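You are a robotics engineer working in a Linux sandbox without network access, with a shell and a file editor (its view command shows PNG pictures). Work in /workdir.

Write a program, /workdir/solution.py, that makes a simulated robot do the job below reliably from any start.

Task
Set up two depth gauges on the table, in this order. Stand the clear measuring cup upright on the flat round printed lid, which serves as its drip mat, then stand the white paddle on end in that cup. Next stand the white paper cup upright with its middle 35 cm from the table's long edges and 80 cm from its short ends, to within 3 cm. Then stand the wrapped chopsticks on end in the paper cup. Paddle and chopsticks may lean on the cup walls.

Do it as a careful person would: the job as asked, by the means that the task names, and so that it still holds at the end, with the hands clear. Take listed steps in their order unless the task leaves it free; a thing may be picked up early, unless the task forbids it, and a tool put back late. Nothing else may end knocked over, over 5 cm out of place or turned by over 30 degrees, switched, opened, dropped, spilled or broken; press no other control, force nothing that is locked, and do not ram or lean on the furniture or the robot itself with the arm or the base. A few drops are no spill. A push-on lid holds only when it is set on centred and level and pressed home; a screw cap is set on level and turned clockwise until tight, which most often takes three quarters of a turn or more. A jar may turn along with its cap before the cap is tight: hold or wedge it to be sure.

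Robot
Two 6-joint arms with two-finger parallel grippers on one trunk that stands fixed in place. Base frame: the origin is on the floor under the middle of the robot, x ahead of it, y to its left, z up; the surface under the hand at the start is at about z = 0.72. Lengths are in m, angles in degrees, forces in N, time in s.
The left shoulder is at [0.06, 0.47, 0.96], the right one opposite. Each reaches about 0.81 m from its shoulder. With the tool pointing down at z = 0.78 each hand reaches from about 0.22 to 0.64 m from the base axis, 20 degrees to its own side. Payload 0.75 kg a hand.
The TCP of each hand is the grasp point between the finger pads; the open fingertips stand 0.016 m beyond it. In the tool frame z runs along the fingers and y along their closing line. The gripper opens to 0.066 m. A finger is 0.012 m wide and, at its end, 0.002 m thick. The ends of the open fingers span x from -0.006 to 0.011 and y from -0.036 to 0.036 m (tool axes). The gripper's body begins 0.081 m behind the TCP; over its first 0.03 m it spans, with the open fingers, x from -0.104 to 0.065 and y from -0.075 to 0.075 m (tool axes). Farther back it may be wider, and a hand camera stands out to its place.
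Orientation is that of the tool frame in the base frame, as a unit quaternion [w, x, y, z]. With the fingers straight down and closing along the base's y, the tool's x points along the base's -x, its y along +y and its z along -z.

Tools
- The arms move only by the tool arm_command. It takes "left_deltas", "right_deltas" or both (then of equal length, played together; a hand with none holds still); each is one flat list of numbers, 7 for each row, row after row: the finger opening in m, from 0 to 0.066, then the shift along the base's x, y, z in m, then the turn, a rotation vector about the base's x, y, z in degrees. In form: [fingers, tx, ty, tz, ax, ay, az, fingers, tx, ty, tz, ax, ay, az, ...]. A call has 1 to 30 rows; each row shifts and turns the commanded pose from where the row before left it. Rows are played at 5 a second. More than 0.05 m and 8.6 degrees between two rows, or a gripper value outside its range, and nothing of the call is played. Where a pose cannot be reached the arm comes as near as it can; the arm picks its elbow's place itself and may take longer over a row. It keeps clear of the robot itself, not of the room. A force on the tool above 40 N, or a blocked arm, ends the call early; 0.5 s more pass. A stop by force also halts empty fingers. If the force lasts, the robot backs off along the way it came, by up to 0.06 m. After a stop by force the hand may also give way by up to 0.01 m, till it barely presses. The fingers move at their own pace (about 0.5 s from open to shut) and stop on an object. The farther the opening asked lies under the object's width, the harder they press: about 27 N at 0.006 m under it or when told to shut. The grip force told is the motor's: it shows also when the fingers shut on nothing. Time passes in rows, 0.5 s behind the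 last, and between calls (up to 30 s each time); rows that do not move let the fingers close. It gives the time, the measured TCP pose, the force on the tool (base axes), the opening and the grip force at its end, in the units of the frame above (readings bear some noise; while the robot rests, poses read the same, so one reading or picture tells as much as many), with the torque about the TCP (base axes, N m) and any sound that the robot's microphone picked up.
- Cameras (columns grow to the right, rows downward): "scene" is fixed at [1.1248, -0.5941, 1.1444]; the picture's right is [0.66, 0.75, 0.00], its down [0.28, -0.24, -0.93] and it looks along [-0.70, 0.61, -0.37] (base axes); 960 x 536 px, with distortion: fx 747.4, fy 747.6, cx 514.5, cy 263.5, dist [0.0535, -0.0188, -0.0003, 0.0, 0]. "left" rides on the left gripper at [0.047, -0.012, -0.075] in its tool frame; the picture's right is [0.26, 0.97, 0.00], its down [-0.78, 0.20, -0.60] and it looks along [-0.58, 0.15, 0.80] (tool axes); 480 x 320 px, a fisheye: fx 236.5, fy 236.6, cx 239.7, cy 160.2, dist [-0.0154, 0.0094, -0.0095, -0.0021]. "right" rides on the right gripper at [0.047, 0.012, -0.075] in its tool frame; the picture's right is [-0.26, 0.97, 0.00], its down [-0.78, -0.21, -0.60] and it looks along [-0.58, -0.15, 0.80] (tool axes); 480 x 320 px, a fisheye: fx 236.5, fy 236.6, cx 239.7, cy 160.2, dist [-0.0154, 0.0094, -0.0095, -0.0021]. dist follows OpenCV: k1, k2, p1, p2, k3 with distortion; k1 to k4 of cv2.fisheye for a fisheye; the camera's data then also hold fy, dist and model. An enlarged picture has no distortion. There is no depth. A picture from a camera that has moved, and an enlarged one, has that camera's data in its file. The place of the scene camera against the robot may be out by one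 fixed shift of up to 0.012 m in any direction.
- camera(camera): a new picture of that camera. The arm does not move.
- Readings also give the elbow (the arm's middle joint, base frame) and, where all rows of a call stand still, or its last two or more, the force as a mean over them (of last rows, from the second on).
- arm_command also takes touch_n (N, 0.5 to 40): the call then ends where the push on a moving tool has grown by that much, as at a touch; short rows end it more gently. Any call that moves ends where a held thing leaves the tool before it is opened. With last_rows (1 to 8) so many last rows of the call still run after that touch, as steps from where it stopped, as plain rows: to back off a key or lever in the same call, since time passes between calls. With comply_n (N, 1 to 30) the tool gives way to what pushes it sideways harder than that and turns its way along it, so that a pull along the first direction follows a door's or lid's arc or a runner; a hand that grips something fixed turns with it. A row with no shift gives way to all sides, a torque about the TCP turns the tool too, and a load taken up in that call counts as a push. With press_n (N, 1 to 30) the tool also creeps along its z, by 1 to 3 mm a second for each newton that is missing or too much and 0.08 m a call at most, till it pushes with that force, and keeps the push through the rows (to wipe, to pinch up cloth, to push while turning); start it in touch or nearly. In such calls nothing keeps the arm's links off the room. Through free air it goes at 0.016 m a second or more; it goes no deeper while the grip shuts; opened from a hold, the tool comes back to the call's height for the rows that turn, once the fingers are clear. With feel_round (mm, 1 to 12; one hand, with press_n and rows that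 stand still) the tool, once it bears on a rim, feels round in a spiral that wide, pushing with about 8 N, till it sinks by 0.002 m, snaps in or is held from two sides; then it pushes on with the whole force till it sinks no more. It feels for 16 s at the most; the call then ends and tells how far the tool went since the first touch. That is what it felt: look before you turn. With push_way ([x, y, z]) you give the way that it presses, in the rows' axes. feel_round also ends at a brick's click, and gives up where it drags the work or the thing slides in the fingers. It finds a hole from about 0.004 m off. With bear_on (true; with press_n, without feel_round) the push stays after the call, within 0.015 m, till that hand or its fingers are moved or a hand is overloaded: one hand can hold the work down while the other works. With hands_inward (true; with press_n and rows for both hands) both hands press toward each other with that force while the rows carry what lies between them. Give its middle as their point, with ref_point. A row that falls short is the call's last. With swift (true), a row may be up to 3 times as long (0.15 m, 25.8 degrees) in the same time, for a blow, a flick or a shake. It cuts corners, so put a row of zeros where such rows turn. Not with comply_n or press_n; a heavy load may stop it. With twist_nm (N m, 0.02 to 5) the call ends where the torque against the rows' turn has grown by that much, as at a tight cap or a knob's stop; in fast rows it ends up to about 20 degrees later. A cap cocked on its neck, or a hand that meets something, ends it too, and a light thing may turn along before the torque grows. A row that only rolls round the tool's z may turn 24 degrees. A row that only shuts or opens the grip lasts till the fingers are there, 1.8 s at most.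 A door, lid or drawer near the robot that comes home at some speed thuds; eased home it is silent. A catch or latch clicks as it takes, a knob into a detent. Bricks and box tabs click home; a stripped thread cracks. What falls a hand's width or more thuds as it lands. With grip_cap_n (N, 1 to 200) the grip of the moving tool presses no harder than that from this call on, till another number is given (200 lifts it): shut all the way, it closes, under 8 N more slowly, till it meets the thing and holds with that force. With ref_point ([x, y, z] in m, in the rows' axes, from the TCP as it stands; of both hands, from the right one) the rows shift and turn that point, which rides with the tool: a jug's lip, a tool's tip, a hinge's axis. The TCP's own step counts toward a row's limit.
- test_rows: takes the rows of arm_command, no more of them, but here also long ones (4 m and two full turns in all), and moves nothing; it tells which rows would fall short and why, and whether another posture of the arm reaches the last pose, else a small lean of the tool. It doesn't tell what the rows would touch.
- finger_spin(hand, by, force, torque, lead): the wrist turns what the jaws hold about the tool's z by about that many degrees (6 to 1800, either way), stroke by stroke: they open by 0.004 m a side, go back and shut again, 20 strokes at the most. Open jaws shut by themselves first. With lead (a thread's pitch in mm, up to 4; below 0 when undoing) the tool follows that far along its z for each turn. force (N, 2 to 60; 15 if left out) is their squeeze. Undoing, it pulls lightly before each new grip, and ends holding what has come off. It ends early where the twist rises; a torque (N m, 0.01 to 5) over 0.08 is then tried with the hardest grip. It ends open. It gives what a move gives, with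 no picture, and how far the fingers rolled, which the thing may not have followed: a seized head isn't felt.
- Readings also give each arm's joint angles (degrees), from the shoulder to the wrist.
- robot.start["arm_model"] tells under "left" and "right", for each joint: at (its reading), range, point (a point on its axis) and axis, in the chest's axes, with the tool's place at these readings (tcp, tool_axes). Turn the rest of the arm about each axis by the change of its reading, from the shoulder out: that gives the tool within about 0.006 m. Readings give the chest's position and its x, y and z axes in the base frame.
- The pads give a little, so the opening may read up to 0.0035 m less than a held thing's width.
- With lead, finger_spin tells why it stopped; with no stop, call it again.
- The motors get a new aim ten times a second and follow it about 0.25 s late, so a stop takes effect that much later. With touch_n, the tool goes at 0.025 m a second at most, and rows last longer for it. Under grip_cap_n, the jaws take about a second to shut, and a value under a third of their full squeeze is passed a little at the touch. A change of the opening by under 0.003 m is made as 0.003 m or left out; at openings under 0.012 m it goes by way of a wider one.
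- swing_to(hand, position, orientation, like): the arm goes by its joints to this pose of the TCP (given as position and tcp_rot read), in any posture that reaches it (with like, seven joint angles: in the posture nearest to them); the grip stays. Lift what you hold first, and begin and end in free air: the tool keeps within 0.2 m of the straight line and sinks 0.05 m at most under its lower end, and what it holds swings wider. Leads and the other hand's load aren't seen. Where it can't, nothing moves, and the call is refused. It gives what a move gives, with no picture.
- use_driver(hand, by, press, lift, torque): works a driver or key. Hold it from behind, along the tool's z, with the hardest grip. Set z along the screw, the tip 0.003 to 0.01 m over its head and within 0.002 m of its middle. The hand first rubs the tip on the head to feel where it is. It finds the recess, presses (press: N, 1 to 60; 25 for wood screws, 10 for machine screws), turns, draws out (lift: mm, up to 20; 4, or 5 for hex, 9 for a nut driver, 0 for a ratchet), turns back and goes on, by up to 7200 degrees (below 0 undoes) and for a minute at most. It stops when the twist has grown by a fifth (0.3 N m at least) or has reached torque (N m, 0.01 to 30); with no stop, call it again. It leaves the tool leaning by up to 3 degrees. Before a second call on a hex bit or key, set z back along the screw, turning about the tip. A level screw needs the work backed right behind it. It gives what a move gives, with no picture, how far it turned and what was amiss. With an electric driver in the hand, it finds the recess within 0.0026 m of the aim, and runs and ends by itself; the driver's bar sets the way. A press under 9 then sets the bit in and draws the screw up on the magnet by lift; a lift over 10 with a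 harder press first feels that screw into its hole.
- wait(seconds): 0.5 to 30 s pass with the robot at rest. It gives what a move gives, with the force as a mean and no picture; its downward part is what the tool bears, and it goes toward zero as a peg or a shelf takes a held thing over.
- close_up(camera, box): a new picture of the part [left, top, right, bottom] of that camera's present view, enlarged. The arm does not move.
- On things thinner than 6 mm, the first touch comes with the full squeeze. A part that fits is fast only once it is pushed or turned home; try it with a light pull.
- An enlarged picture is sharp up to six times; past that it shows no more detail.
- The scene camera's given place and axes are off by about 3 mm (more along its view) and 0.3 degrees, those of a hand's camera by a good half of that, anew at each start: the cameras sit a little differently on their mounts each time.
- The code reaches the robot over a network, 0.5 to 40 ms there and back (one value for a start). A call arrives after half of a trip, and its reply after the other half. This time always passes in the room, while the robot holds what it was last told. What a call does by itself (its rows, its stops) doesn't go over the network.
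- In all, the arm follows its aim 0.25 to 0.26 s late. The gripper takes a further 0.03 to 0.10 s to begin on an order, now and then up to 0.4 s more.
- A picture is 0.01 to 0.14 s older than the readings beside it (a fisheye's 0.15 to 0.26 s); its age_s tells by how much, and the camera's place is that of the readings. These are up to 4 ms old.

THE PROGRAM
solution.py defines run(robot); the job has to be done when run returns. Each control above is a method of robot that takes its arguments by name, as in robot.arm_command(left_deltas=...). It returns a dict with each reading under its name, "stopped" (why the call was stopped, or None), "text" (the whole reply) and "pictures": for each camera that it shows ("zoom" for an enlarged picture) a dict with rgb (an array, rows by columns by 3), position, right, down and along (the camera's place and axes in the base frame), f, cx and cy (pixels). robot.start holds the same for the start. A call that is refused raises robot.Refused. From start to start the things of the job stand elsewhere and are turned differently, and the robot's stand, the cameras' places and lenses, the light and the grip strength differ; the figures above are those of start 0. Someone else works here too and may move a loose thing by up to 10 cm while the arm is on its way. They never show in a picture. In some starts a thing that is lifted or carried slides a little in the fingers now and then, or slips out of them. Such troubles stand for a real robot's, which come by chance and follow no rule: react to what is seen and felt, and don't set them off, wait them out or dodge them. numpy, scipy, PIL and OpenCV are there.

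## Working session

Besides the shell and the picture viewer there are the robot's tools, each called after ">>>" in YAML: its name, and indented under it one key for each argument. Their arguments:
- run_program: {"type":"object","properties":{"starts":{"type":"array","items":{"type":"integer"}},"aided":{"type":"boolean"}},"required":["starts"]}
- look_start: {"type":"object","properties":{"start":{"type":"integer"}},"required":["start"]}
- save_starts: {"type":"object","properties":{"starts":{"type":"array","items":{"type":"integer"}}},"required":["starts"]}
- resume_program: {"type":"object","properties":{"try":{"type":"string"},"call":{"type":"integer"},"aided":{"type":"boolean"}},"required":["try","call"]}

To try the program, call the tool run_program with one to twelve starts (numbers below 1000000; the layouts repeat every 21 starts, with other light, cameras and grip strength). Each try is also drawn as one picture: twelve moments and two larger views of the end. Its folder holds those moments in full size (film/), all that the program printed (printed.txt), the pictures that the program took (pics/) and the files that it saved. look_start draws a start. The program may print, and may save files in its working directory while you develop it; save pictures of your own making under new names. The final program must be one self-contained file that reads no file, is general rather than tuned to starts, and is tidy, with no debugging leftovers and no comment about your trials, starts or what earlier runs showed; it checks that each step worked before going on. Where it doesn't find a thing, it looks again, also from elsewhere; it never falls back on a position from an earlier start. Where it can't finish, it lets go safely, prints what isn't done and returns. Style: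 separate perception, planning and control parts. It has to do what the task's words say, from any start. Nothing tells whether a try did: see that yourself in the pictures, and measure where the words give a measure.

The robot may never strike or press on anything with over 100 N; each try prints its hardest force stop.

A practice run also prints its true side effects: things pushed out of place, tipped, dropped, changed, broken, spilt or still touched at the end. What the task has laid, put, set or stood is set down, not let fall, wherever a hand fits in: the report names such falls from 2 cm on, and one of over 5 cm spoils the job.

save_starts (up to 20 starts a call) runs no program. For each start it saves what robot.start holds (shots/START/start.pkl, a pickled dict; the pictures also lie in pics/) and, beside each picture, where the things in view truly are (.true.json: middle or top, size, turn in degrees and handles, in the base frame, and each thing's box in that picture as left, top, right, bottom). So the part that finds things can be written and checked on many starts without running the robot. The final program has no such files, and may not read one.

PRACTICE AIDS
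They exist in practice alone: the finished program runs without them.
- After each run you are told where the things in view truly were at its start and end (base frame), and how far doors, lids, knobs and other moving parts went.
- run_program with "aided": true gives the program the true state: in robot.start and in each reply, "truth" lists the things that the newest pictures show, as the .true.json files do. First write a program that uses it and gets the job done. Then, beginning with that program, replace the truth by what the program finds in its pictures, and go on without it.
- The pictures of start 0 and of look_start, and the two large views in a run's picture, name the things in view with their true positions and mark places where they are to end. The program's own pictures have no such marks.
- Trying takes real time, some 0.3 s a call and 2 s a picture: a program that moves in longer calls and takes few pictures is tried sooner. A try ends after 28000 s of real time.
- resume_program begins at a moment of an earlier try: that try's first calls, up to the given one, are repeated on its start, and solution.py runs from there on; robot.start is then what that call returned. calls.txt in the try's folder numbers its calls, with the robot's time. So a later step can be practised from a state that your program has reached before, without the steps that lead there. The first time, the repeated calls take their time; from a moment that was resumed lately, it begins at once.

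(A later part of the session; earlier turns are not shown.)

```bash
cd /workdir && cat parts/f_eyes.py parts/g_plan.py
```

```text
# ======================================================================================
# Perception: looking
# ======================================================================================

class Sight(IntEnum):
    """What a picture says of a thing at its believed place; a higher value overrules."""
    HIDDEN, ABSENT, SEEN = range(3)


class Eyes:
    """Takes pictures and keeps the belief in line with them."""
    FINEST = 1400       # pixels a metre; the outlines are no truer than that
    SUPPORT = 0.6

    def __init__(self, robot, belief):
        self.robot, self.belief = robot, belief
        self.lenses = {name: Picture(name, robot.start["pictures"][name]) for name in CAMERAS}
        self.mounts = {side: np.linalg.inv(belief.hand(side)) @ self.lenses[side].pose
                       for side in SIDES}
        belief.assume(TABLE, shift(0.52, 0, TABLE_Z), scatter([0.07, 0.1, 0], [0, 0, 3]))

    # -- pictures ----------------------------------------------------------------------

    def overview(self, camera):
        """A whole picture; one from a hand also tells where the table's edges are."""
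        picture = Picture(camera, self.robot.camera(camera=camera)["pictures"][camera])
        if camera in SIDES:
            expected, spread, slopes = self.belief.expect(picture, TABLE)
            fit = Fit(picture, TABLE, expected, spread, guesses=2500)
            if fit.seen > 0.1 and fit.support > 0.7 and fit.surprise < 25:
                self.belief.absorb(fit, slopes)
        else:
            self.belief.scene = picture
        return picture

    def close_up(self, camera, thing, pose):
        """An enlarged picture of a thing at a pose, or None if that is out of view."""
        lens = self.lenses[camera]
        eye = lens.pose if camera == "scene" else self.belief.hand(camera) @ self.mounts[camera]
        points = moved(np.linalg.inv(eye) @ pose, thing.body)
        pixels, distance = lens.project(points), length(points).mean()
        inside = lens.cells(pixels)[1]
        if inside.mean() < 0.4:
            return None
        margin = 0.035 * lens.focal / distance
        box = [pixels[inside].min(0) - margin, pixels[inside].max(0) + margin]
        box = np.clip(box, 0, lens.size).astype(int).ravel().tolist()
        zoom = self.robot.close_up(camera=camera, box=box)["pictures"]["zoom"]
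        return Picture(camera, zoom, self.FINEST * distance)

    # -- things that are about where they are believed to be ---------------------------

    def look(self, things, cameras):
        """Measure things afresh with each camera, and give the Sight of each thing.
        To a hand's camera, the other things serve as landmarks."""
        belief, sights = self.belief, dict.fromkeys(things, Sight.HIDDEN)
        for camera in cameras:
            picture = self.overview(camera)
            for other in filter(belief.rests, THINGS):
                if camera in SIDES and other not in things:
                    self.measure(picture, other)
            for thing in things:
                sight = self.measure(picture, thing)
                if sight != Sight.SEEN:
                    closer = self.close_up(camera, thing, belief.pose(thing))
                    sight = self.measure(closer, thing) if closer else sight
                sights[thing] = max(sights[thing], sight)
        return sights

    def measure(self, picture, thing, leeway=1):
        """Fit a thing within leeway times its play of where it is believed to be."""
        expected, spread, slopes = self.belief.expect(picture, thing)
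        if picture.cells(picture.project(moved(expected, thing.body)))[1].mean() < 0.25:
            return Sight.HIDDEN
        play = leeway ** 2 * self.play(thing)
        fit = Fit(picture, thing, expected, spread + play,
                  self._covered(picture, thing, expected), guesses=700 * leeway ** 2)
        if fit.seen < 0.3 or fit.support < self.SUPPORT + 0.05 * (leeway - 1) or fit.surprise > 25:
            return Sight.ABSENT if fit.seen > 0.45 else Sight.HIDDEN
        if fit.surprise_under(spread) > 20:
            self.belief.loosen(thing, play)
        self.belief.absorb(fit, slopes)
        return Sight.SEEN

    def play(self, thing):
        """How a thing may have shifted unnoticed, as a covariance."""
        if self.belief.holder[thing]:
            grasp = self.belief.grasp(thing)
            if thing.is_round:
                return (scatter([0.004, 0.0007, 0.004], [1.5, 6, 1.5], grasp)
                        + scatter([0, 0, 0], [0, 0, 10], shift(*grasp[:3, 3])))
            return scatter([0.01, 0.0007, 0.003], [1, 10, 1.5], shift(grasp[X, 3]))
        if thing.is_round:
            return scatter([0.007, 0.007, 0.0005], [0, 0, 0])
        upward = self.belief.pose(thing)[Z, X]
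        if abs(upward) > 0.5:
            foot = shift(-np.sign(upward) * thing.half_length)
            return scatter([0.003, 0.006, 0.006], [20, 8, 8], foot)
        return scatter([0.015, 0.007, 0.0005], [0, 0, 4])

    def _covered(self, picture, thing, expected):
        """Where cups are in front of a thing, or round it."""
        view = np.linalg.inv(self.belief.camera(picture))
        covered = np.zeros(picture.rgb.shape[:2], np.uint8)
        for cup in filter(self.belief.knows, set(CUPS) - {thing}):
            points = moved(view @ self.belief.pose(cup), cup.body)
            if length(points).min() < length(expected[:3, 3]) + 0.03 and points[:, Z].min() > 0:
                cv2.fillConvexPoly(covered, cv2.convexHull(np.int32(picture.project(points))), 1)
        return covered > 0

    # -- things that may be anywhere ---------------------------------------------------

    def search(self, things, camera):
        """Look for things all over the table and widely round their last place.
        Gives those that are still missing."""
        picture, belief = self.overview(camera), self.belief
        missing = []
        for thing in things:
            found = belief.knows(thing) and self.measure(picture, thing) == Sight.SEEN
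            if not found and not belief.holder.get(thing):
                found = self._find_on_table(picture, thing)
            if not found and belief.knows(thing):
                found = self.measure(picture, thing, leeway=3) == Sight.SEEN
            if not found:
                missing.append(thing)
        return missing

    def _find_on_table(self, picture, thing):
        belief, camera = self.belief, self.belief.camera(picture)
        alike = [belief.pose(other)[:2, 3] for other in filter(belief.rests, THINGS)
                 if other.is_round == thing.is_round and other is not thing
                 and {other, thing} != {LID, MEASURING_CUP}]
        poses = [levelled(pose, TABLE_Z)
                 for score, pose in scan_table(picture, camera, belief.pose(TABLE), thing)
                 if score > 0.15 and all(length(pose[:2, 3] - place) > 0.04 for place in alike)]
        slide, swivel = (0.007, 0) if thing.is_round else (0.015, 4)
        for pose in poses[:3]:
            closer = self.close_up(picture.camera, thing, pose) or picture
            expected = np.linalg.inv(belief.camera(closer)) @ pose
            fit = Fit(closer, thing, expected, scatter([slide, 0.007, 0.004], [1, 1, swivel]),
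                      self._covered(closer, thing, expected))
            if fit.seen > 0.6 and fit.support > self.SUPPORT and closer.tint(thing, fit.pose) > 0.3:
                belief.assume(thing, pose, scatter([0.06, 0.06, 0.001], [0, 0, 4 * swivel]))
                belief.absorb(fit, belief.expect(closer, thing)[2])
                return True
        return False


# ======================================================================================
# Planning: where things may be held, and where they may be put
# ======================================================================================

FINGERTIP = 0.016   # beyond the TCP
HOVER = 0.06        # of an empty hand over its grasp
CARRY = 0.03        # of a held thing over what it is lifted from or put on

# TCP poses in a thing's frame as the fingers come down (reach) and once shut (hold).
Grasps = namedtuple("Grasps", "reach hold cost")
# Poses of a thing in the frame of the base that is to bear it, and the way down to them.
Seats = namedtuple("Seats", "base poses cost descent")
Move = namedtuple("Move", "side thing reach hold seats")


def rim_grasps(cup):
    """The cups are too wide for the gripper, so it pinches their wall."""
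    azimuth, flip, tilt = grid(np.arange(0, 360, 15), [0, 180], np.arange(-45, 46, 15))
    z = cup.height - 0.008
    hold = (turn(Z, azimuth * DEG) @ shift(y=cup.radius_at(z) - 0.001, z=z) @ turn(X, -cup.slope)
            @ turn(Z, flip * DEG) @ turn(Y, np.pi - tilt * DEG))
    return Grasps(hold, hold, (tilt / 40) ** 2)


def stick_grasps(stations, tilts, best_tilt):
    """Fingertip grasps across a lying stick, at stations (x, facing, cost). Fingers that
    come down askew turn the stick into line as they shut, which adds to the reach."""
    station, tilt, skew, roll = grid(range(len(stations)), tilts, [0, -12, 12, -24, 24], [0, -7, 7])
    x, facing, cost = np.array(stations)[station].T
    place = shift(x=x) @ turn(Z, facing * DEG)
    fingers = (shift(z=0.006 * np.abs(np.sin(tilt * DEG))) @ turn(Y, np.pi - tilt * DEG)
               @ shift(z=-FINGERTIP))
    return Grasps(place @ turn(Z, skew * DEG) @ turn(X, roll * DEG) @ fingers, place @ fingers,
                  cost + ((tilt - best_tilt) / 30) ** 2 + np.abs(skew) / 10 + np.abs(roll) / 3)


def standing_grasps(thing):
    """Grasps by which a thing can be stood up. A stick points into the hand camera's view."""
    if thing.is_round:
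        return rim_grasps(thing)
    x = thing.half_length - 0.03
    stations = [(-x, 0, 0)] + ([(x, 180, 1)] if thing is CHOPSTICKS else [])
    return stick_grasps(stations, np.arange(0, 41, 10), best_tilt=20)


def shifting_grasps(thing):
    """Grasps by which a thing can be put elsewhere on the table."""
    if thing.is_round:
        return rim_grasps(thing)
    stations = [(x, facing, (x / 0.08) ** 2) for x in (0.01, -0.04, -0.09) for facing in (0, 180)]
    return stick_grasps(stations, np.arange(-45, 46, 15), best_tilt=0)


def cup_seats(base):
    poses = shift(z=base.height) @ turn(Z, np.arange(0, 360, 15) * DEG)
    return Seats(base, poses, np.zeros(len(poses)), CARRY)


def stick_seats(stick, cup):
    """A stick is let go leaning almost on the rim, so that it cannot knock the cup over."""
    azimuth, face, end = grid(np.arange(0, 360, 10), [0, 180], [0, 180][:1 + (stick is CHOPSTICKS)])
    foot = np.sqrt((cup.foot - 0.002) ** 2 - stick.half_width ** 2) * 0.6
    lean = np.arctan2(foot + cup.top - 0.015, cup.height - CUP_FLOOR)
    poses = (turn(Z, azimuth * DEG) @ shift(x=-foot, z=CUP_FLOOR + stick.height * np.sin(lean) / 2)
             @ turn(Y, lean) @ turn(Z, face * DEG) @ turn(Y, np.pi / 2)
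             @ shift(x=-stick.half_length, z=-stick.height / 2) @ turn(Z, end * DEG))
    return Seats(cup, poses, np.zeros(len(poses)), cup.height + CARRY - CUP_FLOOR)


# ======================================================================================
# Planning: postures, paths and the choice of a move
# ======================================================================================

def corners(box):
    return np.transpose(grid(*np.transpose(box)))


def gap(points, box):
    """The least distance of points from a box, which is given by two corners."""
    low, high = np.float32(box)
    outside = np.maximum(np.maximum(low - points, points - high), 0)
    return np.sqrt(np.einsum("...i,...i", outside, outside).min(-1, initial=1))


class Planner:
    """Chooses among grasps, seats and paths by their cost; what can't be done costs inf."""
    FINGERS = [((-0.008, -0.028, -0.02), (0.012, 0.028, 0.016)),
               ((-0.02, -0.05, -0.081), (0.025, 0.05, -0.02))]
    HAND = [((-0.025, -0.075, -0.14), (0.065, 0.075, -0.075)),
            ((-0.104, -0.035, -0.15), (0.0, 0.035, -0.081)),
            ((-0.04, -0.04, -0.23), (0.04, 0.04, -0.14))]
    FOREARM = ((-0.035, -0.035, 0.0), (0.035, 0.035, 0.3))
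    ROBOT_BODY = [((-0.2, -0.6, 0.77), (0.16, 0.6, 0.84)),
                  ((-0.15, -0.04, 0.84), (0.03, 0.04, 2.0)),
                  ((0.0, 0.4, 0.84), (0.13, 0.54, 1.0)),
                  ((0.0, -0.54, 0.84), (0.13, -0.4, 1.0))]
    LEAST_ROOM = 0.008
    RELAY_COST = 2.5
    RESERVE = np.array([3, 3, 19, 3, 6, 5]) * DEG   # of each joint's range, for corrections

    def __init__(self, belief):
        self.belief = belief
        self.random = np.random.default_rng(0)
        self.whim = 0   # a random cost, so that what has failed is tried in another way

    # -- postures ----------------------------------------------------------------------

    def strain(self, side, joints, spare=2 * DEG):
        """The cost of postures by their nearness to limits and singularities."""
        linkage = self.belief.linkages[side]
        low, high = linkage.limits.copy()
        low[2], low[4], high[4] = linkage.crank + 10 * DEG, 7 * DEG, 113 * DEG
        margin = np.nan_to_num(np.minimum(joints - low, high - joints), nan=-1)
        cost = (1.5 * np.exp((self.RESERVE - margin) / (6 * DEG)).sum(-1)
                + (joints[..., 3] / (130 * DEG)) ** 2 + (joints[..., 5] / (250 * DEG)) ** 2)
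        return np.where(margin.min(-1) > spare, cost, np.inf)

    def room(self, side, joints, handled=None):
        """The least gap round the arm and its load. A thing that is being handled is no
        obstacle, and the fingers may then touch the table."""
        belief, load = self.belief, self.belief.load(side)
        hand = belief.hand(side, joints)
        points = self._things_but(handled or load)
        if not handled:
            points = np.vstack([points, self._arm_points(other_side(side))])
        points = points[length(points - belief.linkages[side].base) < 0.95]
        near = np.float32(moved(np.linalg.inv(hand), points))
        gaps = [gap(near, box) for box in self.FINGERS + self.HAND]
        elbow = belief.linkages[side].frames(joints)[1]
        gaps.append(gap(moved(np.linalg.inv(elbow), points), self.FOREARM))
        own = [corners(box) for box in self.HAND + ([] if handled else self.FINGERS)]
        if load and not handled:
            grasp = belief.grasp(load)
            gaps.append(gap(moved(grasp, near), (load.body.min(0), load.body.max(0))))
            own.append(moved(np.linalg.inv(grasp), load.body))
        own = np.float32(moved(hand, np.vstack(own)))
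        gaps += [gap(own, box) for box in self.ROBOT_BODY] + [own[..., Z].min(-1) - TABLE_Z]
        return np.min(gaps, axis=0)

    def headroom(self, thing):
        """How far a held thing's lowest point is above the table, or above a thing there."""
        foot = min(moved(self.belief.pose(thing), thing.body), key=lambda point: point[Z])
        others = self._things_but(thing)
        return foot[Z] - others[length((others - foot)[:, :2]) < 0.05, Z].max(initial=TABLE_Z)

    def _things_but(self, *spared):
        """Points all over the loose things whose place is known."""
        return np.vstack([np.empty((0, 3))] + [
            moved(self.belief.pose(thing), thing.body) for thing in THINGS
            if self.belief.knows(thing) and thing not in spared])

    def _arm_points(self, side):
        _, elbow, wrist, tcp = self.belief.linkages[side].frames(self.belief.joints[side])
        return np.vstack([np.linspace(elbow[:3, 3], wrist[:3, 3], 6)]
                         + [moved(tcp, corners(box)) for box in self.FINGERS + self.HAND])

    def _effort(self, side, thing, poses, rise):
        """The cost of handling a thing at TCP poses, coming straight down on them."""
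        joints = self.belief.joints_for(side, poses)
        above = self.belief.joints_for(side, shift(z=max(rise, HOVER)) @ poses)
        cost = (self.strain(side, joints) + self.strain(side, above)) / 2
        able = np.isfinite(cost)
        room = self.room(side, joints[able], thing) - self.LEAST_ROOM
        swing = np.abs(joints - above)[able].max(-1)
        cost[able] += np.where(room > 0, 3 * np.exp(-np.abs(room) / 0.012), np.inf) + swing ** 2
        return cost

    # -- paths -------------------------------------------------------------------------

    def posture(self, side, pose):
        joints = self.belief.joints_for(side, pose)
        if not np.isfinite(self.strain(side, joints, spare=0)).all():
            raise Setback(f"the {side} hand does not reach there")
        return joints

    def line(self, side, pose):
        """Joint waypoints that take the TCP straight to a pose."""
        start = self.belief.hand(side)
        step = step_between(start, pose)
        shares = np.linspace(0, 1, 2 + int(length(step[:3]) / 0.02))[1:, None]
        return self.posture(side, start @ nudge(shares * step))

    def route(self, side, pose, tries=160):
        """Joint waypoints of a short, clear way to a pose; a load is not raised needlessly."""
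        belief, load = self.belief, self.belief.load(side)
        start, goal = belief.joints[side], self.posture(side, pose)
        random = self.random
        shares = np.sort(np.clip(random.uniform(-0.2, 1.2, (tries, 2, 1)), 0, 1), axis=1)
        detours = (random.normal([0, 0, 1], 1, (tries, 1, 3)) + random.normal(0, 0.3, (tries, 2, 3)))
        detours *= np.linspace(0, 0.4, tries)[:, None, None] ** 2
        vias = belief.joints_for(side, shift(*np.moveaxis(detours, -1, 0))
                                 @ belief.hand(side, start + shares * (goal - start)))
        ways = np.array([[start, *via, goal] for via in [(start, goal), *vias[
            np.isfinite(self.strain(side, vias)).all(1)]]])
        legs = np.diff(ways, axis=1)
        samples = ways[:, :-1, None] + legs[:, :, None] * np.linspace(0, 1, 14)[:, None]
        room = self.room(side, samples)
        burden = 1 + 30 * np.exp(-room / 0.012)
        if load:
            lowest = moved(belief.hand(side, samples) @ np.linalg.inv(belief.grasp(load)), load.body)
            burden += 20 * (lowest[..., Z].min(-1) - TABLE_Z)
        cost = np.sum(burden.mean(-1) * length(legs * [1, 1, 0.7, 0.3, 0.4, 0.2]), axis=1)
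        needed = min(0.015, 0.8 * room[0, 0, 0], 0.8 * room[0, -1, -1])
        cost[room.min((1, 2)) < needed] = np.inf
        if not np.isfinite(cost.min()):
            raise Setback(f"there is no clear way for the {side} hand")
        return ways[cost.argmin(), 1:]

    # -- moves -------------------------------------------------------------------------

    def final_seats(self, thing, base):
        """Where a thing is to end. A stick leans away from the work that is yet to come."""
        if thing.is_round:
            return cup_seats(base)
        seats = stick_seats(thing, base)
        if base is not PAPER_CUP:
            tops = (self.belief.pose(base) @ seats.poses @ shift(x=-thing.half_length))[:, :2, 3]
            for place in filter(self.belief.knows, (TABLE, PAPER_CUP)):
                seats.cost[:] += 5 * np.exp(-(length(tops - self.belief.pose(place)[:2, 3]) / 0.14) ** 2)
        return seats

    def free_seats(self, thing, around):
        """Free places on the table near a point."""
        table = self.belief.pose(TABLE)
        offsets = np.linspace(-0.16, 0.16, 5)
        x, y, yaw = grid(around[X] + offsets, around[Y] + offsets, np.arange(0, 360, 30) * DEG)
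        poses = shift(x, y, TABLE_Z) @ turn(Z, yaw)
        room = gap(moved(np.linalg.inv(poses), self._things_but(thing)),
                   (thing.body.min(0), thing.body.max(0)))
        cost = 2 * np.exp(-room / 0.04) + 1.5 * ~self.belief.is_bare(moved(poses, thing.body)).all(-1)
        poses = np.linalg.inv(table) @ poses
        inside = TABLE.half_size - np.abs(moved(poses, thing.body)[..., :2])
        free = (room > 0.03) & (inside.min((1, 2)) > 0.05)
        return Seats(TABLE, poses[free], cost[free], CARRY)

    def _seat_costs(self, side, thing, seats, holds):
        """A row for each seat and a column for each hold."""
        poses = (self.belief.pose(seats.base) @ seats.poses)[:, None] @ holds
        return self._effort(side, thing, poses, seats.descent) + seats.cost[:, None]

    def _move_costs(self, side, thing, origins, grasps, seats):
        """A row for each pose that the thing comes from and a column for each grasp."""
        cost = self._effort(side, thing, origins[:, None] @ grasps.reach, HOVER) + grasps.cost
        useful = np.isfinite(cost).any(0)
        holds, which = np.unique(grasps.hold[useful], axis=0, return_inverse=True)
        cost[:, useful] += self._seat_costs(side, thing, seats, holds).min(0, initial=np.inf)[which]
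        return cost

    def _best_move(self, thing, grasps, seats):
        origin = self.belief.pose(thing)[None]
        cost = np.vstack([self._move_costs(side, thing, origin, grasps, seats) for side in SIDES])
        cost += self.whim * self.random.random(cost.shape)
        side, grasp = np.unravel_index(cost.argmin(), cost.shape)
        return cost.min(), Move(SIDES[side], thing, grasps.reach[grasp], grasps.hold[grasp], seats)

    def next_move(self, thing, base):
        """The move that seats a thing on its base or, where that is awkward or out of
        reach, the one that lays it where either hand can take it on from."""
        grasps, seats = standing_grasps(thing), self.final_seats(thing, base)
        cost, move = self._best_move(thing, grasps, seats)
        if cost > 1.5 * self.RELAY_COST:
            table = self.belief.pose(TABLE)
            relays = self.free_seats(thing, around=(0.42, 0.0))
            plain = Grasps(*(part[np.isclose(grasps.reach, grasps.hold).all((1, 2))] for part in grasps))
            relays.cost[:] += np.min([self._move_costs(side, thing, table @ relays.poses, plain, seats)
                                      for side in SIDES], axis=(0, 2))
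            good = np.argsort(relays.cost)[:100]
            relays = relays._replace(poses=relays.poses[good], cost=relays.cost[good] + self.RELAY_COST)
            cost, move = min((cost, move), self._best_move(thing, shifting_grasps(thing), relays),
                             key=lambda option: option[0])
        if not np.isfinite(cost):
            raise Setback(f"neither hand can bring the {thing.name} to the {base.name}")
        return move

    def best_seat(self, side, seats):
        """The seat that suits the way a thing really lies in the hand."""
        thing = self.belief.load(side)
        grasp = self.belief.grasp(thing)
        cost = self._seat_costs(side, thing, seats, grasp[None])[:, 0]
        joints = self.belief.joints_for(side, self.belief.pose(seats.base) @ seats.poses @ grasp)
        cost += 0.3 * np.nan_to_num(length(joints - self.belief.joints[side]))
        cost += self.whim * self.random.random(cost.shape)
        if not np.isfinite(cost).any():
            raise Setback(f"this grasp can't bring the {thing.name} to the {seats.base.name}")
        return seats.poses[cost.argmin()]
```

```bash
cd /workdir && cat parts/h_arm.py parts/i_job.py
```

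```text
# ======================================================================================
# Control
# ======================================================================================

class Arm:
    """Plays joint paths on a soft arm whose joints trail their command by some play."""
    OPEN = 0.066
    BRISK, GENTLE = 0.032, 0.012    # metres a row
    PLAY = np.array([0.17, 1.0, 0.33, 0.25, 0.25, 0.3]) * DEG
    TOUCH_STEP = 0.003

    def __init__(self, robot, belief, planner, side):
        self.robot, self.belief, self.planner, self.side = robot, belief, planner, side
        self.linkage = belief.linkages[side]
        self.lead = np.zeros(6)
        self.opening = self.width = self.grip_width = self.OPEN
        self.upthrust = self.drag = 0.0     # upward force read now, and in free sinking

    @property
    def pose(self):
        return self.belief.hand(self.side)

    # -- motions -----------------------------------------------------------------------

    def travel(self, pose):
        """Go to a pose by a clear way."""
        self._follow(self.planner.route(self.side, pose), self.BRISK)

    def glide(self, pose, within=np.inf):
        """Go straight to a pose, and make up for how far off it the arm comes to rest."""
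        for _ in range(3):
            self._follow(self.planner.line(self.side, pose), self.GENTLE)
            error = step_between(self.pose, pose)
            if max(length(error[:3]), 0.15 * length(error[3:])) < within:
                break

    def rise(self, height):
        self.glide(shift(z=height) @ self.pose, within=height / 4)

    def touch_down(self, pose, firmly=False):
        """Sink to a pose, and a little past it, in small steps till the hand stalls.
        Friction stalls it too, so a firm touch takes a second stall or a felt push."""
        self.glide(shift(z=0.007) @ pose, within=0.003)
        stalls = 0
        for _ in range(8):
            height = self.pose[Z, 3] - pose[Z, 3]
            if height < (-0.007 if firmly else -0.002):
                break
            self.glide(shift(z=height - self.TOUCH_STEP) @ pose)
            sunk = pose[Z, 3] + height - self.pose[Z, 3]
            stalls = stalls + 1 if sunk < self.TOUCH_STEP / 2 else 0
            push = self.upthrust - self.drag
            if push > 7 or stalls >= (2 if firmly and push < 2 else 1):
                break

    def set_fingers(self, opening):
        self.opening = opening
        self._send(np.zeros((2, 6)))
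        self.grip_width = self.width

    # -- rows --------------------------------------------------------------------------

    def _follow(self, waypoints, pace):
        """Go through joint waypoints, taking up a joint's play wherever it turns round."""
        start, height = self.belief.joints[self.side], self.pose[Z, 3]
        aims = [start + self.lead]
        for here, there in zip([start, *waypoints], waypoints):
            moving = np.abs(there - here) > 0.06 * DEG
            self.lead = np.where(moving, np.sign(there - here) * self.PLAY, self.lead)
            aims += [here + self.lead, there + self.lead]
        self._send(self._rows(np.array(aims), pace))
        end = self.belief.joints[self.side]
        self.lead = np.where(np.abs(end - start) > 0.5 * DEG, self.lead,
                             np.clip(aims[-1] - end, -self.PLAY, self.PLAY))
        if self.pose[Z, 3] < height - 0.018:
            self.drag = max(self.upthrust, 4.0)

    def _rows(self, aims, pace):
        """Shifts and turns that lead through the joint aims, easing in and out."""
        fine = np.vstack([np.linspace(a, b, 12) for a, b in zip(aims, aims[1:])])
        steps = self._steps(fine)
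        sizes = np.max([length(steps[:, :3]), 0.25 * length(steps[:, 3:]),
                        0.22 * np.abs(np.diff(fine, axis=0)).max(1)], axis=0)
        covered = np.r_[0, np.cumsum(sizes)]
        count = int(covered[-1] / pace) + 3
        speeds = np.minimum(3, 1 + np.minimum(np.arange(count), np.arange(count)[::-1]))
        marks = np.r_[0, np.cumsum(speeds)] / speeds.sum() * covered[-1]
        return self._steps(np.transpose([np.interp(marks, covered, joint) for joint in fine.T]))

    def _steps(self, joints):
        poses = self.linkage.tcp(joints)
        turns = Rotation.from_matrix(poses[1:, :3, :3] @ np.swapaxes(poses[:-1, :3, :3], 1, 2))
        return np.c_[np.diff(poses[:, :3, 3], axis=0), turns.as_rotvec()]

    def _send(self, steps):
        """Play the steps and a last still row, so that pictures show the arm at rest."""
        steps = np.vstack([steps, np.zeros(6)])
        rows = np.c_[np.full(len(steps), self.opening), steps[:, :3], steps[:, 3:] / DEG]
        for first in range(0, len(rows), 30):
            deltas = {f"{self.side}_deltas": rows[first:first + 30].ravel().tolist()}
            try:
                self._heed(self.robot.arm_command(**deltas))
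            except self.robot.Refused as refusal:
                raise Setback(f"a move was refused: {refusal}") from refusal

    def _heed(self, reply):
        self.belief.note_readings(reply)
        self.width = reply[f"{self.side}_gripper_width"]
        self.upthrust = reply[f"{self.side}_contact_force"][Z]
        load, stopped = self.belief.load(self.side), reply["stopped"] or ""
        if stopped:
            self.lead = np.zeros(6)
        if load and ("left the tool" in stopped or self.width < 0.3 * self.grip_width):
            self.belief.drop(load)
            raise Setback(f"the {load.name} slipped out of the fingers")
        if stopped:
            raise Setback(f"the {self.side} arm {stopped}")


# ======================================================================================
# The job
# ======================================================================================

class Job:
    """Puts each thing on its base, checking by sight and starting over after a setback."""
    STEPS = {(MEASURING_CUP, LID): "the measuring cup upright on the lid",
             (PADDLE, MEASURING_CUP): "the paddle on end in the measuring cup",
             (PAPER_CUP, TABLE): "the paper cup upright in the middle of the table",
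             (CHOPSTICKS, PAPER_CUP): "the chopsticks on end in the paper cup"}
    ATTEMPTS = 8
    # How far off its mark a cup may stand when it is set down, and at the last check.
    SLACKS = (0.013, 0.024)
    # Places of the left hand (x, y, z, turn) that overlook the table; it rests at the first.
    LOOKOUTS = ((0.33, 0.55, 1.03, 0), (0.36, 0.40, 1.0, -50), (0.42, 0.62, 0.98, 40),
                (0.30, 0.22, 1.03, -20), (0.45, 0.30, 1.0, -110))

    def __init__(self, robot):
        self.belief = Belief(robot.start)
        self.eyes = Eyes(robot, self.belief)
        self.planner = Planner(self.belief)
        self.arms = {side: Arm(robot, self.belief, self.planner, side) for side in SIDES}

    # -- steps -------------------------------------------------------------------------

    def run(self):
        """Do the steps, then go over them once more with the hands clear."""
        for slack in self.SLACKS:
            steps = list(self.STEPS)
            while steps and self.do_step(*steps[0], slack):
                steps.pop(0)
            self.free_hands()
            if steps:
                break
        for step in steps:
            print(f"Not done: {self.STEPS[step]}.")

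    def do_step(self, thing, base, slack):
        """Tells whether the thing has been seen to stand on its base."""
        self.planner.whim = 0
        for _ in range(self.ATTEMPTS):
            try:
                self.survey()
                missing = self.locate(thing, base)
                if thing not in missing and self.is_seated(thing, base, slack):
                    return True
                if missing:
                    raise Setback(f"the {missing[0].name} can't be found")
                move = self.planner.next_move(thing, base)
                self.pick(move)
                self.deliver(move)
            except Setback as setback:
                print(f"Setback: {setback}.")
                self.planner.whim += 0.5
                self.free_hands()
        return False

    def is_seated(self, thing, base, slack):
        if not self.belief.knows(base):
            return False
        pose = np.linalg.inv(self.belief.pose(base)) @ self.belief.pose(thing)
        if thing.is_round:
            return length(pose[:2, 3]) < slack
        ends = moved(pose, np.outer([-1, 1], [thing.half_length, 0, 0]))
        low, high = ends[np.argsort(ends[:, Z])]
        return length(low) < base.top and high[Z] > base.height

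    # -- looking -----------------------------------------------------------------------

    def overlook(self, side, lookout=0):
        x, y, z, yaw = self.LOOKOUTS[lookout]
        mirror = 1 if side == "left" else -1
        pose = shift(x, y * mirror, z) @ turn(Z, yaw * mirror * DEG) @ turn(Y, np.pi)
        if length(step_between(self.arms[side].pose, pose)) > 0.08:
            self.arms[side].travel(pose)

    def survey(self):
        """See the table's edges from several sides, which also shows the arms' errors."""
        for lookouts in ((2, 1, 0), (4, 3, 2, 0)):
            if self.belief.doubt(TABLE)[:2].max() > 0.008:
                for lookout in lookouts:
                    for side in SIDES:
                        self.overlook(side, lookout)
                        self.eyes.overview(side)

    def locate(self, *needed):
        """Make sure of where things are, and search for those that are not where they
        were, for the needed ones also from other places. Gives the needed ones missing."""
        sights = dict.fromkeys(THINGS, Sight.HIDDEN)
        for camera in CAMERAS:
            unseen = [thing for thing in filter(self.belief.knows, THINGS)
                      if sights[thing] != Sight.SEEN]
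            if unseen:
                for thing, sight in self.eyes.look(unseen, [camera]).items():
                    sights[thing] = max(sights[thing], sight)
        missing = [thing for thing, sight in sights.items() if sight == Sight.ABSENT or (
            sight == Sight.HIDDEN and (thing in needed or not self.belief.knows(thing)))]
        views = [(camera, None) for camera in CAMERAS]
        views += [(side, lookout) for lookout in (3, 4, 1, 2, 0) for side in SIDES
                  if not self.belief.load(side)]
        for camera, lookout in views:
            if not missing or (lookout is not None and not set(missing) & set(needed)):
                break
            if lookout is not None:
                self.overlook(camera, lookout)
            missing = self.eyes.search(missing, camera)
        return [thing for thing in missing if thing in needed]

    def confirm(self, side, thing):
        if self.eyes.look([thing], [side, "scene"])[thing] != Sight.SEEN:
            raise Setback(f"lost sight of the {thing.name}")

    def watch_load(self, side, base=TABLE):
        """See how a thing lies in the fingers now, and that its base is still in place."""
        thing = self.belief.load(side)
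        self.belief.loosen(thing, 0.1 * self.eyes.play(thing))
        sights = self.eyes.look([thing] if base is TABLE else [thing, base], [side, "scene"])
        if sights[thing] != Sight.SEEN and self.eyes.search([thing], "scene"):
            self.eyes.search([thing], side)
        if sights.get(base) == Sight.ABSENT:
            if self.eyes.look([base], [other_side(side)])[base] != Sight.SEEN:
                raise Setback(f"lost sight of the {base.name}")

    # -- handling ----------------------------------------------------------------------

    def pick(self, move):
        side, thing, arm, belief = move.side, move.thing, self.arms[move.side], self.belief

        def aim(height=0.0):
            return shift(z=height) @ belief.pose(thing) @ move.reach

        self.overlook(other_side(side))
        arm.travel(aim(HOVER))
        self.confirm(side, thing)
        arm.glide(aim(0.035 if thing.is_round else 0.025), within=0.004)
        self.confirm(side, thing)
        arm.opening = self.opening_for(thing)
        if thing.is_round:
            arm.glide(aim(), within=0.002)
        else:
            arm.touch_down(aim(), firmly=True)
        arm.set_fingers(0)
        if not thing.grip_widths[0] < arm.width < thing.grip_widths[1]:
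            raise Setback(f"the fingers have missed the {thing.name}")
        belief.assume(thing, arm.pose @ np.linalg.inv(move.hold), 0, holder=side)
        belief.loosen(thing, self.eyes.play(thing))
        arm.rise(CARRY)
        self.watch_load(side)

    def deliver(self, move):
        """Seat the held thing; after a setback, keep hold of it and aim anew."""
        for retries in (2, 1, 0):
            try:
                return self.place(move.side, move.seats)
            except Setback as setback:
                if not (retries and self.belief.load(move.side)):
                    raise
                print(f"Setback: {setback}.")
                self.lift_clear(move.side)
                if move.seats.base is not TABLE and self.locate(move.seats.base):
                    raise

    def place(self, side, seats):
        belief, arm, thing = self.belief, self.arms[side], self.belief.load(side)
        seat = self.planner.best_seat(side, seats)

        def aim(height=0.0):
            return shift(z=height) @ belief.pose(seats.base) @ seat @ belief.grasp(thing)

        arm.travel(aim(seats.descent))
        self.watch_load(side, seats.base)
        arm.glide(aim(seats.descent - 0.012), within=0.004)
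        self.watch_load(side, seats.base)
        if seats.base in CUPS:
            arm.glide(aim(), within=0.004)
            pose = belief.pose(thing)
        else:
            arm.touch_down(aim())
            pose = levelled(belief.pose(thing), TABLE_Z + seats.base.height)
        self.release(side, pose)
        arm.rise(max(HOVER, seats.descent))
        arm.set_fingers(Arm.OPEN)
        self.eyes.look([thing], [side])

    def release(self, side, pose):
        thing = self.belief.load(side)
        self.belief.assume(thing, pose, 0)
        self.belief.loosen(thing, self.eyes.play(thing))
        self.arms[side].set_fingers(self.opening_for(thing))

    @staticmethod
    def opening_for(thing):
        return 0.028 if thing.is_round else 0.044

    def lift_clear(self, side):
        """Raise a load till it is clear of what lies under it."""
        height = CARRY - self.planner.headroom(self.belief.load(side))
        if height > 0.01:
            self.arms[side].rise(height)

    def free_hands(self):
        """Set down what is held, as well as can be done, and take the hands away."""
        belief = self.belief
        for side, arm in self.arms.items():
            if belief.load(side):
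                thing = belief.load(side)
                with suppress(Setback):
                    self.lift_clear(side)
                    self.place(side, self.planner.free_seats(thing, belief.pose(thing)[:2, 3]))
            if belief.load(side):
                with suppress(Setback):
                    arm.touch_down(shift(z=-self.planner.headroom(thing)) @ arm.pose)
            with suppress(Setback):
                if belief.load(side):
                    self.release(side, levelled(belief.pose(thing), TABLE_Z))
                if arm.opening < Arm.OPEN:
                    arm.set_fingers(max(arm.opening, 0.028))
                if arm.opening < Arm.OPEN or self.planner.room(side, belief.joints[side]) < 0.02:
                    arm.rise(HOVER)
            arm.opening = Arm.OPEN
            with suppress(Setback):
                self.overlook(side)


def run(robot):
    Job(robot).run()
```

```bash
cd /workdir && cat dev/logwrap.py dev/build.sh dev/t_refit.py dev/vf.py dev/tr.sh; ls runs dev
```

```text
# ---- development only ----
import pickle as _pk, time as _time, traceback as _tb
_LOG=[]; _TXT=[]; _NOW={'t':0,'truth':{}, 'n':0}
_NAMES={'measuring cup':MEASURING_CUP,'paper cup':PAPER_CUP,'moulded cup lid':LID,'mixing paddle':PADDLE,'wrapped chopsticks':CHOPSTICKS,'first drawing table':TABLE}
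_MM=np.array([1000]*3+[1/DEG]*3)
def _f(v,d=1): return '['+' '.join('%.*f'%(d,x) for x in np.ravel(v))+']'
def _say(*a): _TXT.append('%6.1f #%d '%(_NOW['t'],_NOW['n'])+' '.join(map(str,a)))
def _pack(r):
    r=dict(r); r['pictures']={c:{**d,'rgb':cv2.imencode('.png',np.asarray(d['rgb']))[1]} for c,d in r.get('pictures',{}).items()}; return r
class _Rec:
    def __init__(s,robot): s._r=robot; s.start=robot.start; s.Refused=robot.Refused; s._note('start',{},robot.start)
    def _note(s,n,kw,r):
        _LOG.append((n,kw,_pack(r))); _NOW['t']=r.get('t',_NOW['t']); _NOW['n']=len(_LOG)-1
        for t in r.get('truth',[]):
            if t['name'] in _NAMES: _NOW['truth'][_NAMES[t['name']]]=t
        if r.get('stopped') or r.get('heard'): _say('!!!',r.get('stopped'),r.get('heard'))
    def __getattr__(s,n):
        def call(**kw):
            r=getattr(s._r,n)(**kw); s._note(n,kw,r); return r
        return call
def _err(B,th):
    t=_NOW['truth'].get(th)
    if not B.knows(th): return ''
    P=B.pose(th); c=(P@shift(z=th.height/2))[:3,3]
    o='at '+_f(c,3)
    if th is not TABLE and not th.is_round: o+=' yaw %.0f elev %.1f'%(heading(P[:3,0])/DEG,np.arcsin(P[2,0])/DEG)
    if t: o+=' err '+_f((c-t.get('centre',t.get('top')))*1000)+' tilt %.1f/%s'%(np.arccos(min(1,P[2,2]))/DEG,t.get('tilt'))
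    return o
_FITS=[]
def _wrap(cls,name,after=None,before=None):
    f=getattr(cls,name)
    def g(*a,**k):
        if before: before(*a,**k)
        t=_time.process_time(); r=f(*a,**k); _NOW['dt']=_time.process_time()-t
        if after: after(r,*a,**k)
        return r
    setattr(cls,name,g)
def _pic(r,s,camera,data,finest_focal=np.inf): s.n=_NOW['n']; s.finest=finest_focal
_wrap(Picture,'__init__',_pic)
def _fit(r,s,picture,thing,expected,spread,covered=False,guesses=1000):
    if guesses<=200: return
    s.thing=thing; _NOW['fit']=s
    _FITS.append(dict(n=picture.n,cam=picture.camera,finest=picture.finest,thing=thing.name,expected=expected,spread=spread,covered=np.packbits(s.hidden),pose=s.pose,seen=s.seen,support=s.support,surprise=s.surprise,ok=False,held=_NOW['job'].belief.holder.get(thing)))
    _say('   fit%d %s%s %-6s seen %.2f sup %.2f sur %.0f tint %.2f'%(len(_FITS)-1,picture.camera[0],'w' if picture.lens else 'z',thing.name[:6],s.seen,s.support,s.surprise,0 if thing is TABLE else picture.tint(thing,s.pose)),_f(s.step*_MM,0))
_wrap(Fit,'__init__',_fit)
def _abs(r,B,fit,slopes): _FITS[-1]['ok']=True; _TXT[-1]+=' OK '+_err(B,fit.thing)+(' sd '+_f(B.doubt(TABLE)[:2]*1000,0) if fit.thing is TABLE else '')
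_wrap(Belief,'absorb',_abs)
def _loo(r,B,th,sp):
    if _tb.extract_stack()[-3].name=='measure': _TXT[-1]+=' LOOSE'
_wrap(Belief,'loosen',_loo)
def _fol(r,A,w,pace):
    B=A.belief; q=B.joints[A.side]; H=B.hand(A.side); G=B.hand(A.side,w[-1]); last=_LOG[-1][2]
    _say(' move',A.side[0],'to',_f(G[:3,3],3),'q',_f(q/DEG,0),'off',_f((H[:3,3]-G[:3,3])*1000),'%.1fdeg'%(length(step_between(G,H)[3:])/DEG),'F',_f(last.get(A.side+'_contact_force',[0]),0),'w %.4f'%A.width,'drag %.0f'%A.drag)
_wrap(Arm,'_follow',_fol)
_wrap(Arm,'set_fingers',lambda r,A,o,**k:_say(' fingers',A.side[0],o,'->',A.width,_LOG[-1][2].get(A.side+'_grip_force')))
def _nm(m,P,thing,base):
    T=P.belief.pose(thing)@m.reach
    _say('PLAN',m.side,thing.name,'->',m.seats.base.name,'(relay)' if len(m.seats.poses)==100 else '','hold',_f(m.hold[:3,3],3),'z',_f(T[:3,2],2),'skew',_f(step_between(m.hold,m.reach)[3:]/DEG,0),'%.1fs'%_NOW['dt'])
_wrap(Planner,'next_move',_nm)
for _n in ('do_step','pick','place','locate','free_hands','lift_clear'): _wrap(Job,_n,before=lambda *a,_n=_n,**k:_say(_n.upper()))
_wrap(Eyes,'search',lambda r,E,th,c:_say('SEARCH',c,[t.name for t in th],'missing',[t.name for t in r],'%.1fs'%_NOW['dt']))
_wrap(Job,'__init__',lambda r,J,robot:_NOW.update(job=J))
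_print=print
def print(*a): _say('PRINT',*a); _print('%.0f'%_NOW['t'],*a)
_run=run
def run(robot):
    try: _run(_Rec(robot))
    except Exception: print(_tb.format_exc()[-900:])
    finally:
        B=_NOW['job'].belief
        for th in (TABLE,*THINGS): _say('END',th.name,_err(B,th))
        for s in SIDES: _say(s,'offset',_f(B.mean[B.at[s,'offset']]/DEG),'base',_f(B.mean[B.at[s,'base']]*1000),'mount',_f(B.mean[B.at[s,'mount']]*_MM))
        _say('scene',_f(B.mean[B.at['scene']]*_MM),'cpu %.0f'%_time.process_time())
        open('trace.txt','w').write('\n'.join(_TXT)+'\n'); _pk.dump(_FITS,open('fits.pkl','wb')); _pk.dump(_LOG,open('log.pkl','wb'))
#!/bin/bash
cd /workdir
if [ "$1" = final ]; then cat parts/*.py > solution.py; else cat parts/*.py dev/logwrap.py $1 > solution.py; fi
python3 -c "import ast;ast.parse(open('/workdir/solution.py').read())" && wc -l solution.py
# refit logged fits with present code: t_refit.py run [filter]
from vf import *
import time
log,F=open_run(sys.argv[1]); sel=eval('lambda f,i:'+(sys.argv[2] if len(sys.argv)>2 else 'True')); pics={}
n=0;t0=time.time()
for i,f in enumerate(F):
    if not sel(f,i): continue
    if f['n'] not in pics: pics={f['n']:pic_of(log,f)}
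    p=pics[f['n']]; th=BY[f['thing']]; cov=np.unpackbits(f['covered'])[:p.size.prod()].reshape(p.size[::-1])>0
    g=Fit(p,th,f['expected'],f['spread'],cov,guesses=2500 if th is TABLE else 1000); n+=1
    d=step_between(f['pose'],g.pose)*MM
    if len(sys.argv)>3 or np.abs(d).max()>4 or abs(g.support-f['support'])>.08:
        print(i,f['cam'][0]+('w' if p.lens else 'z'),f['thing'][:5],'held' if f['held'] else '','ok' if f['ok'] else '--','seen %.2f>%.2f sup %.2f>%.2f sur %.0f'%(f['seen'],g.seen,f['support'],g.support,g.surprise),np.round(g.step*MM).astype(int))
print(n,'fits',(time.time()-t0)/n)
# view fits: vf.py run i j k ... ; red = expected, green = fitted; prefix e to show edges
from lib import *
import sys
BY={t.name:t for t in (TABLE,*THINGS)}
def open_run(run):
    d=glob.glob(f'/workdir/runs/{run}')[0]
    return pickle.load(open(d+'/log.pkl','rb')),pickle.load(open(d+'/fits.pkl','rb'))
def pic_of(log,f):
    d=dict(list(log[f['n']][2]['pictures'].values())[0]); d['rgb']=cv2.imdecode(d['rgb'],1); return Picture(f['cam'],d,f['finest'])
def fitsize(p,W=640,H=430): return min(W/p.size[0],H/p.size[1])
if __name__=='__main__':
    ims=[]
    for a in sys.argv[1:]:
        if 'start' in a: log,F=open_run(a); continue
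        f=F[int(a.lstrip('er'))]; p=pic_of(log,f); th=BY[f['thing']]
        im=draw(p,[] if a[0] in 'er' else [(th,f['expected'],(255,0,0)),(th,f['pose'],(0,200,0))],fitsize(p),edges=a[0]=='e')
        cv2.putText(im,'%s %.2f %.2f'%(a,f['seen'],f['support']),(5,20),0,.6,(255,0,255),2); ims.append(im)
    montage(ims,3,'a.png')
#!/bin/bash
# tr.sh run t0 t1 [pattern]
awk -v a=$2 -v b=$3 '$1>=a && $1<=b' /workdir/runs/*$1/trace.txt | grep -E "${4:-.}" | sed -E 's/seen //; s/sup //; s/ drag -?[0-9]+//; s/ +/ /g; s/OK at \[[^]]*\]/OK/' | cut -c1-150
dev:
a.png
an1.py
an2.py
an3.py
an4.py
b.png
build.sh
common.py
deck.py
e1.py
e2.py
e3.py
ed.py
exp1.py
exp2.py
exp3.py
geo.py
kin.py
lag.py
lay.py
lib.py
logwrap.py
m0.png
m1.png
m2.png
m3.png
moves.py
o1.txt
o2.txt
t_cal.py
t_lay.py
t_plan.py
t_refit.py
t_scan.py
t_table.py
t_table2.py
tr.sh
vf.py

runs:
003_start0
004_start0
004_start6
005_start0
005_start6
005_start7
006_start6
006_start7
007_start0
007_start6
008_start0
009_start101
009_start102
009_start103
010_start104
010_start105
010_start106
010_start107
010_start108
010_start109
010_start110
010_start111
```

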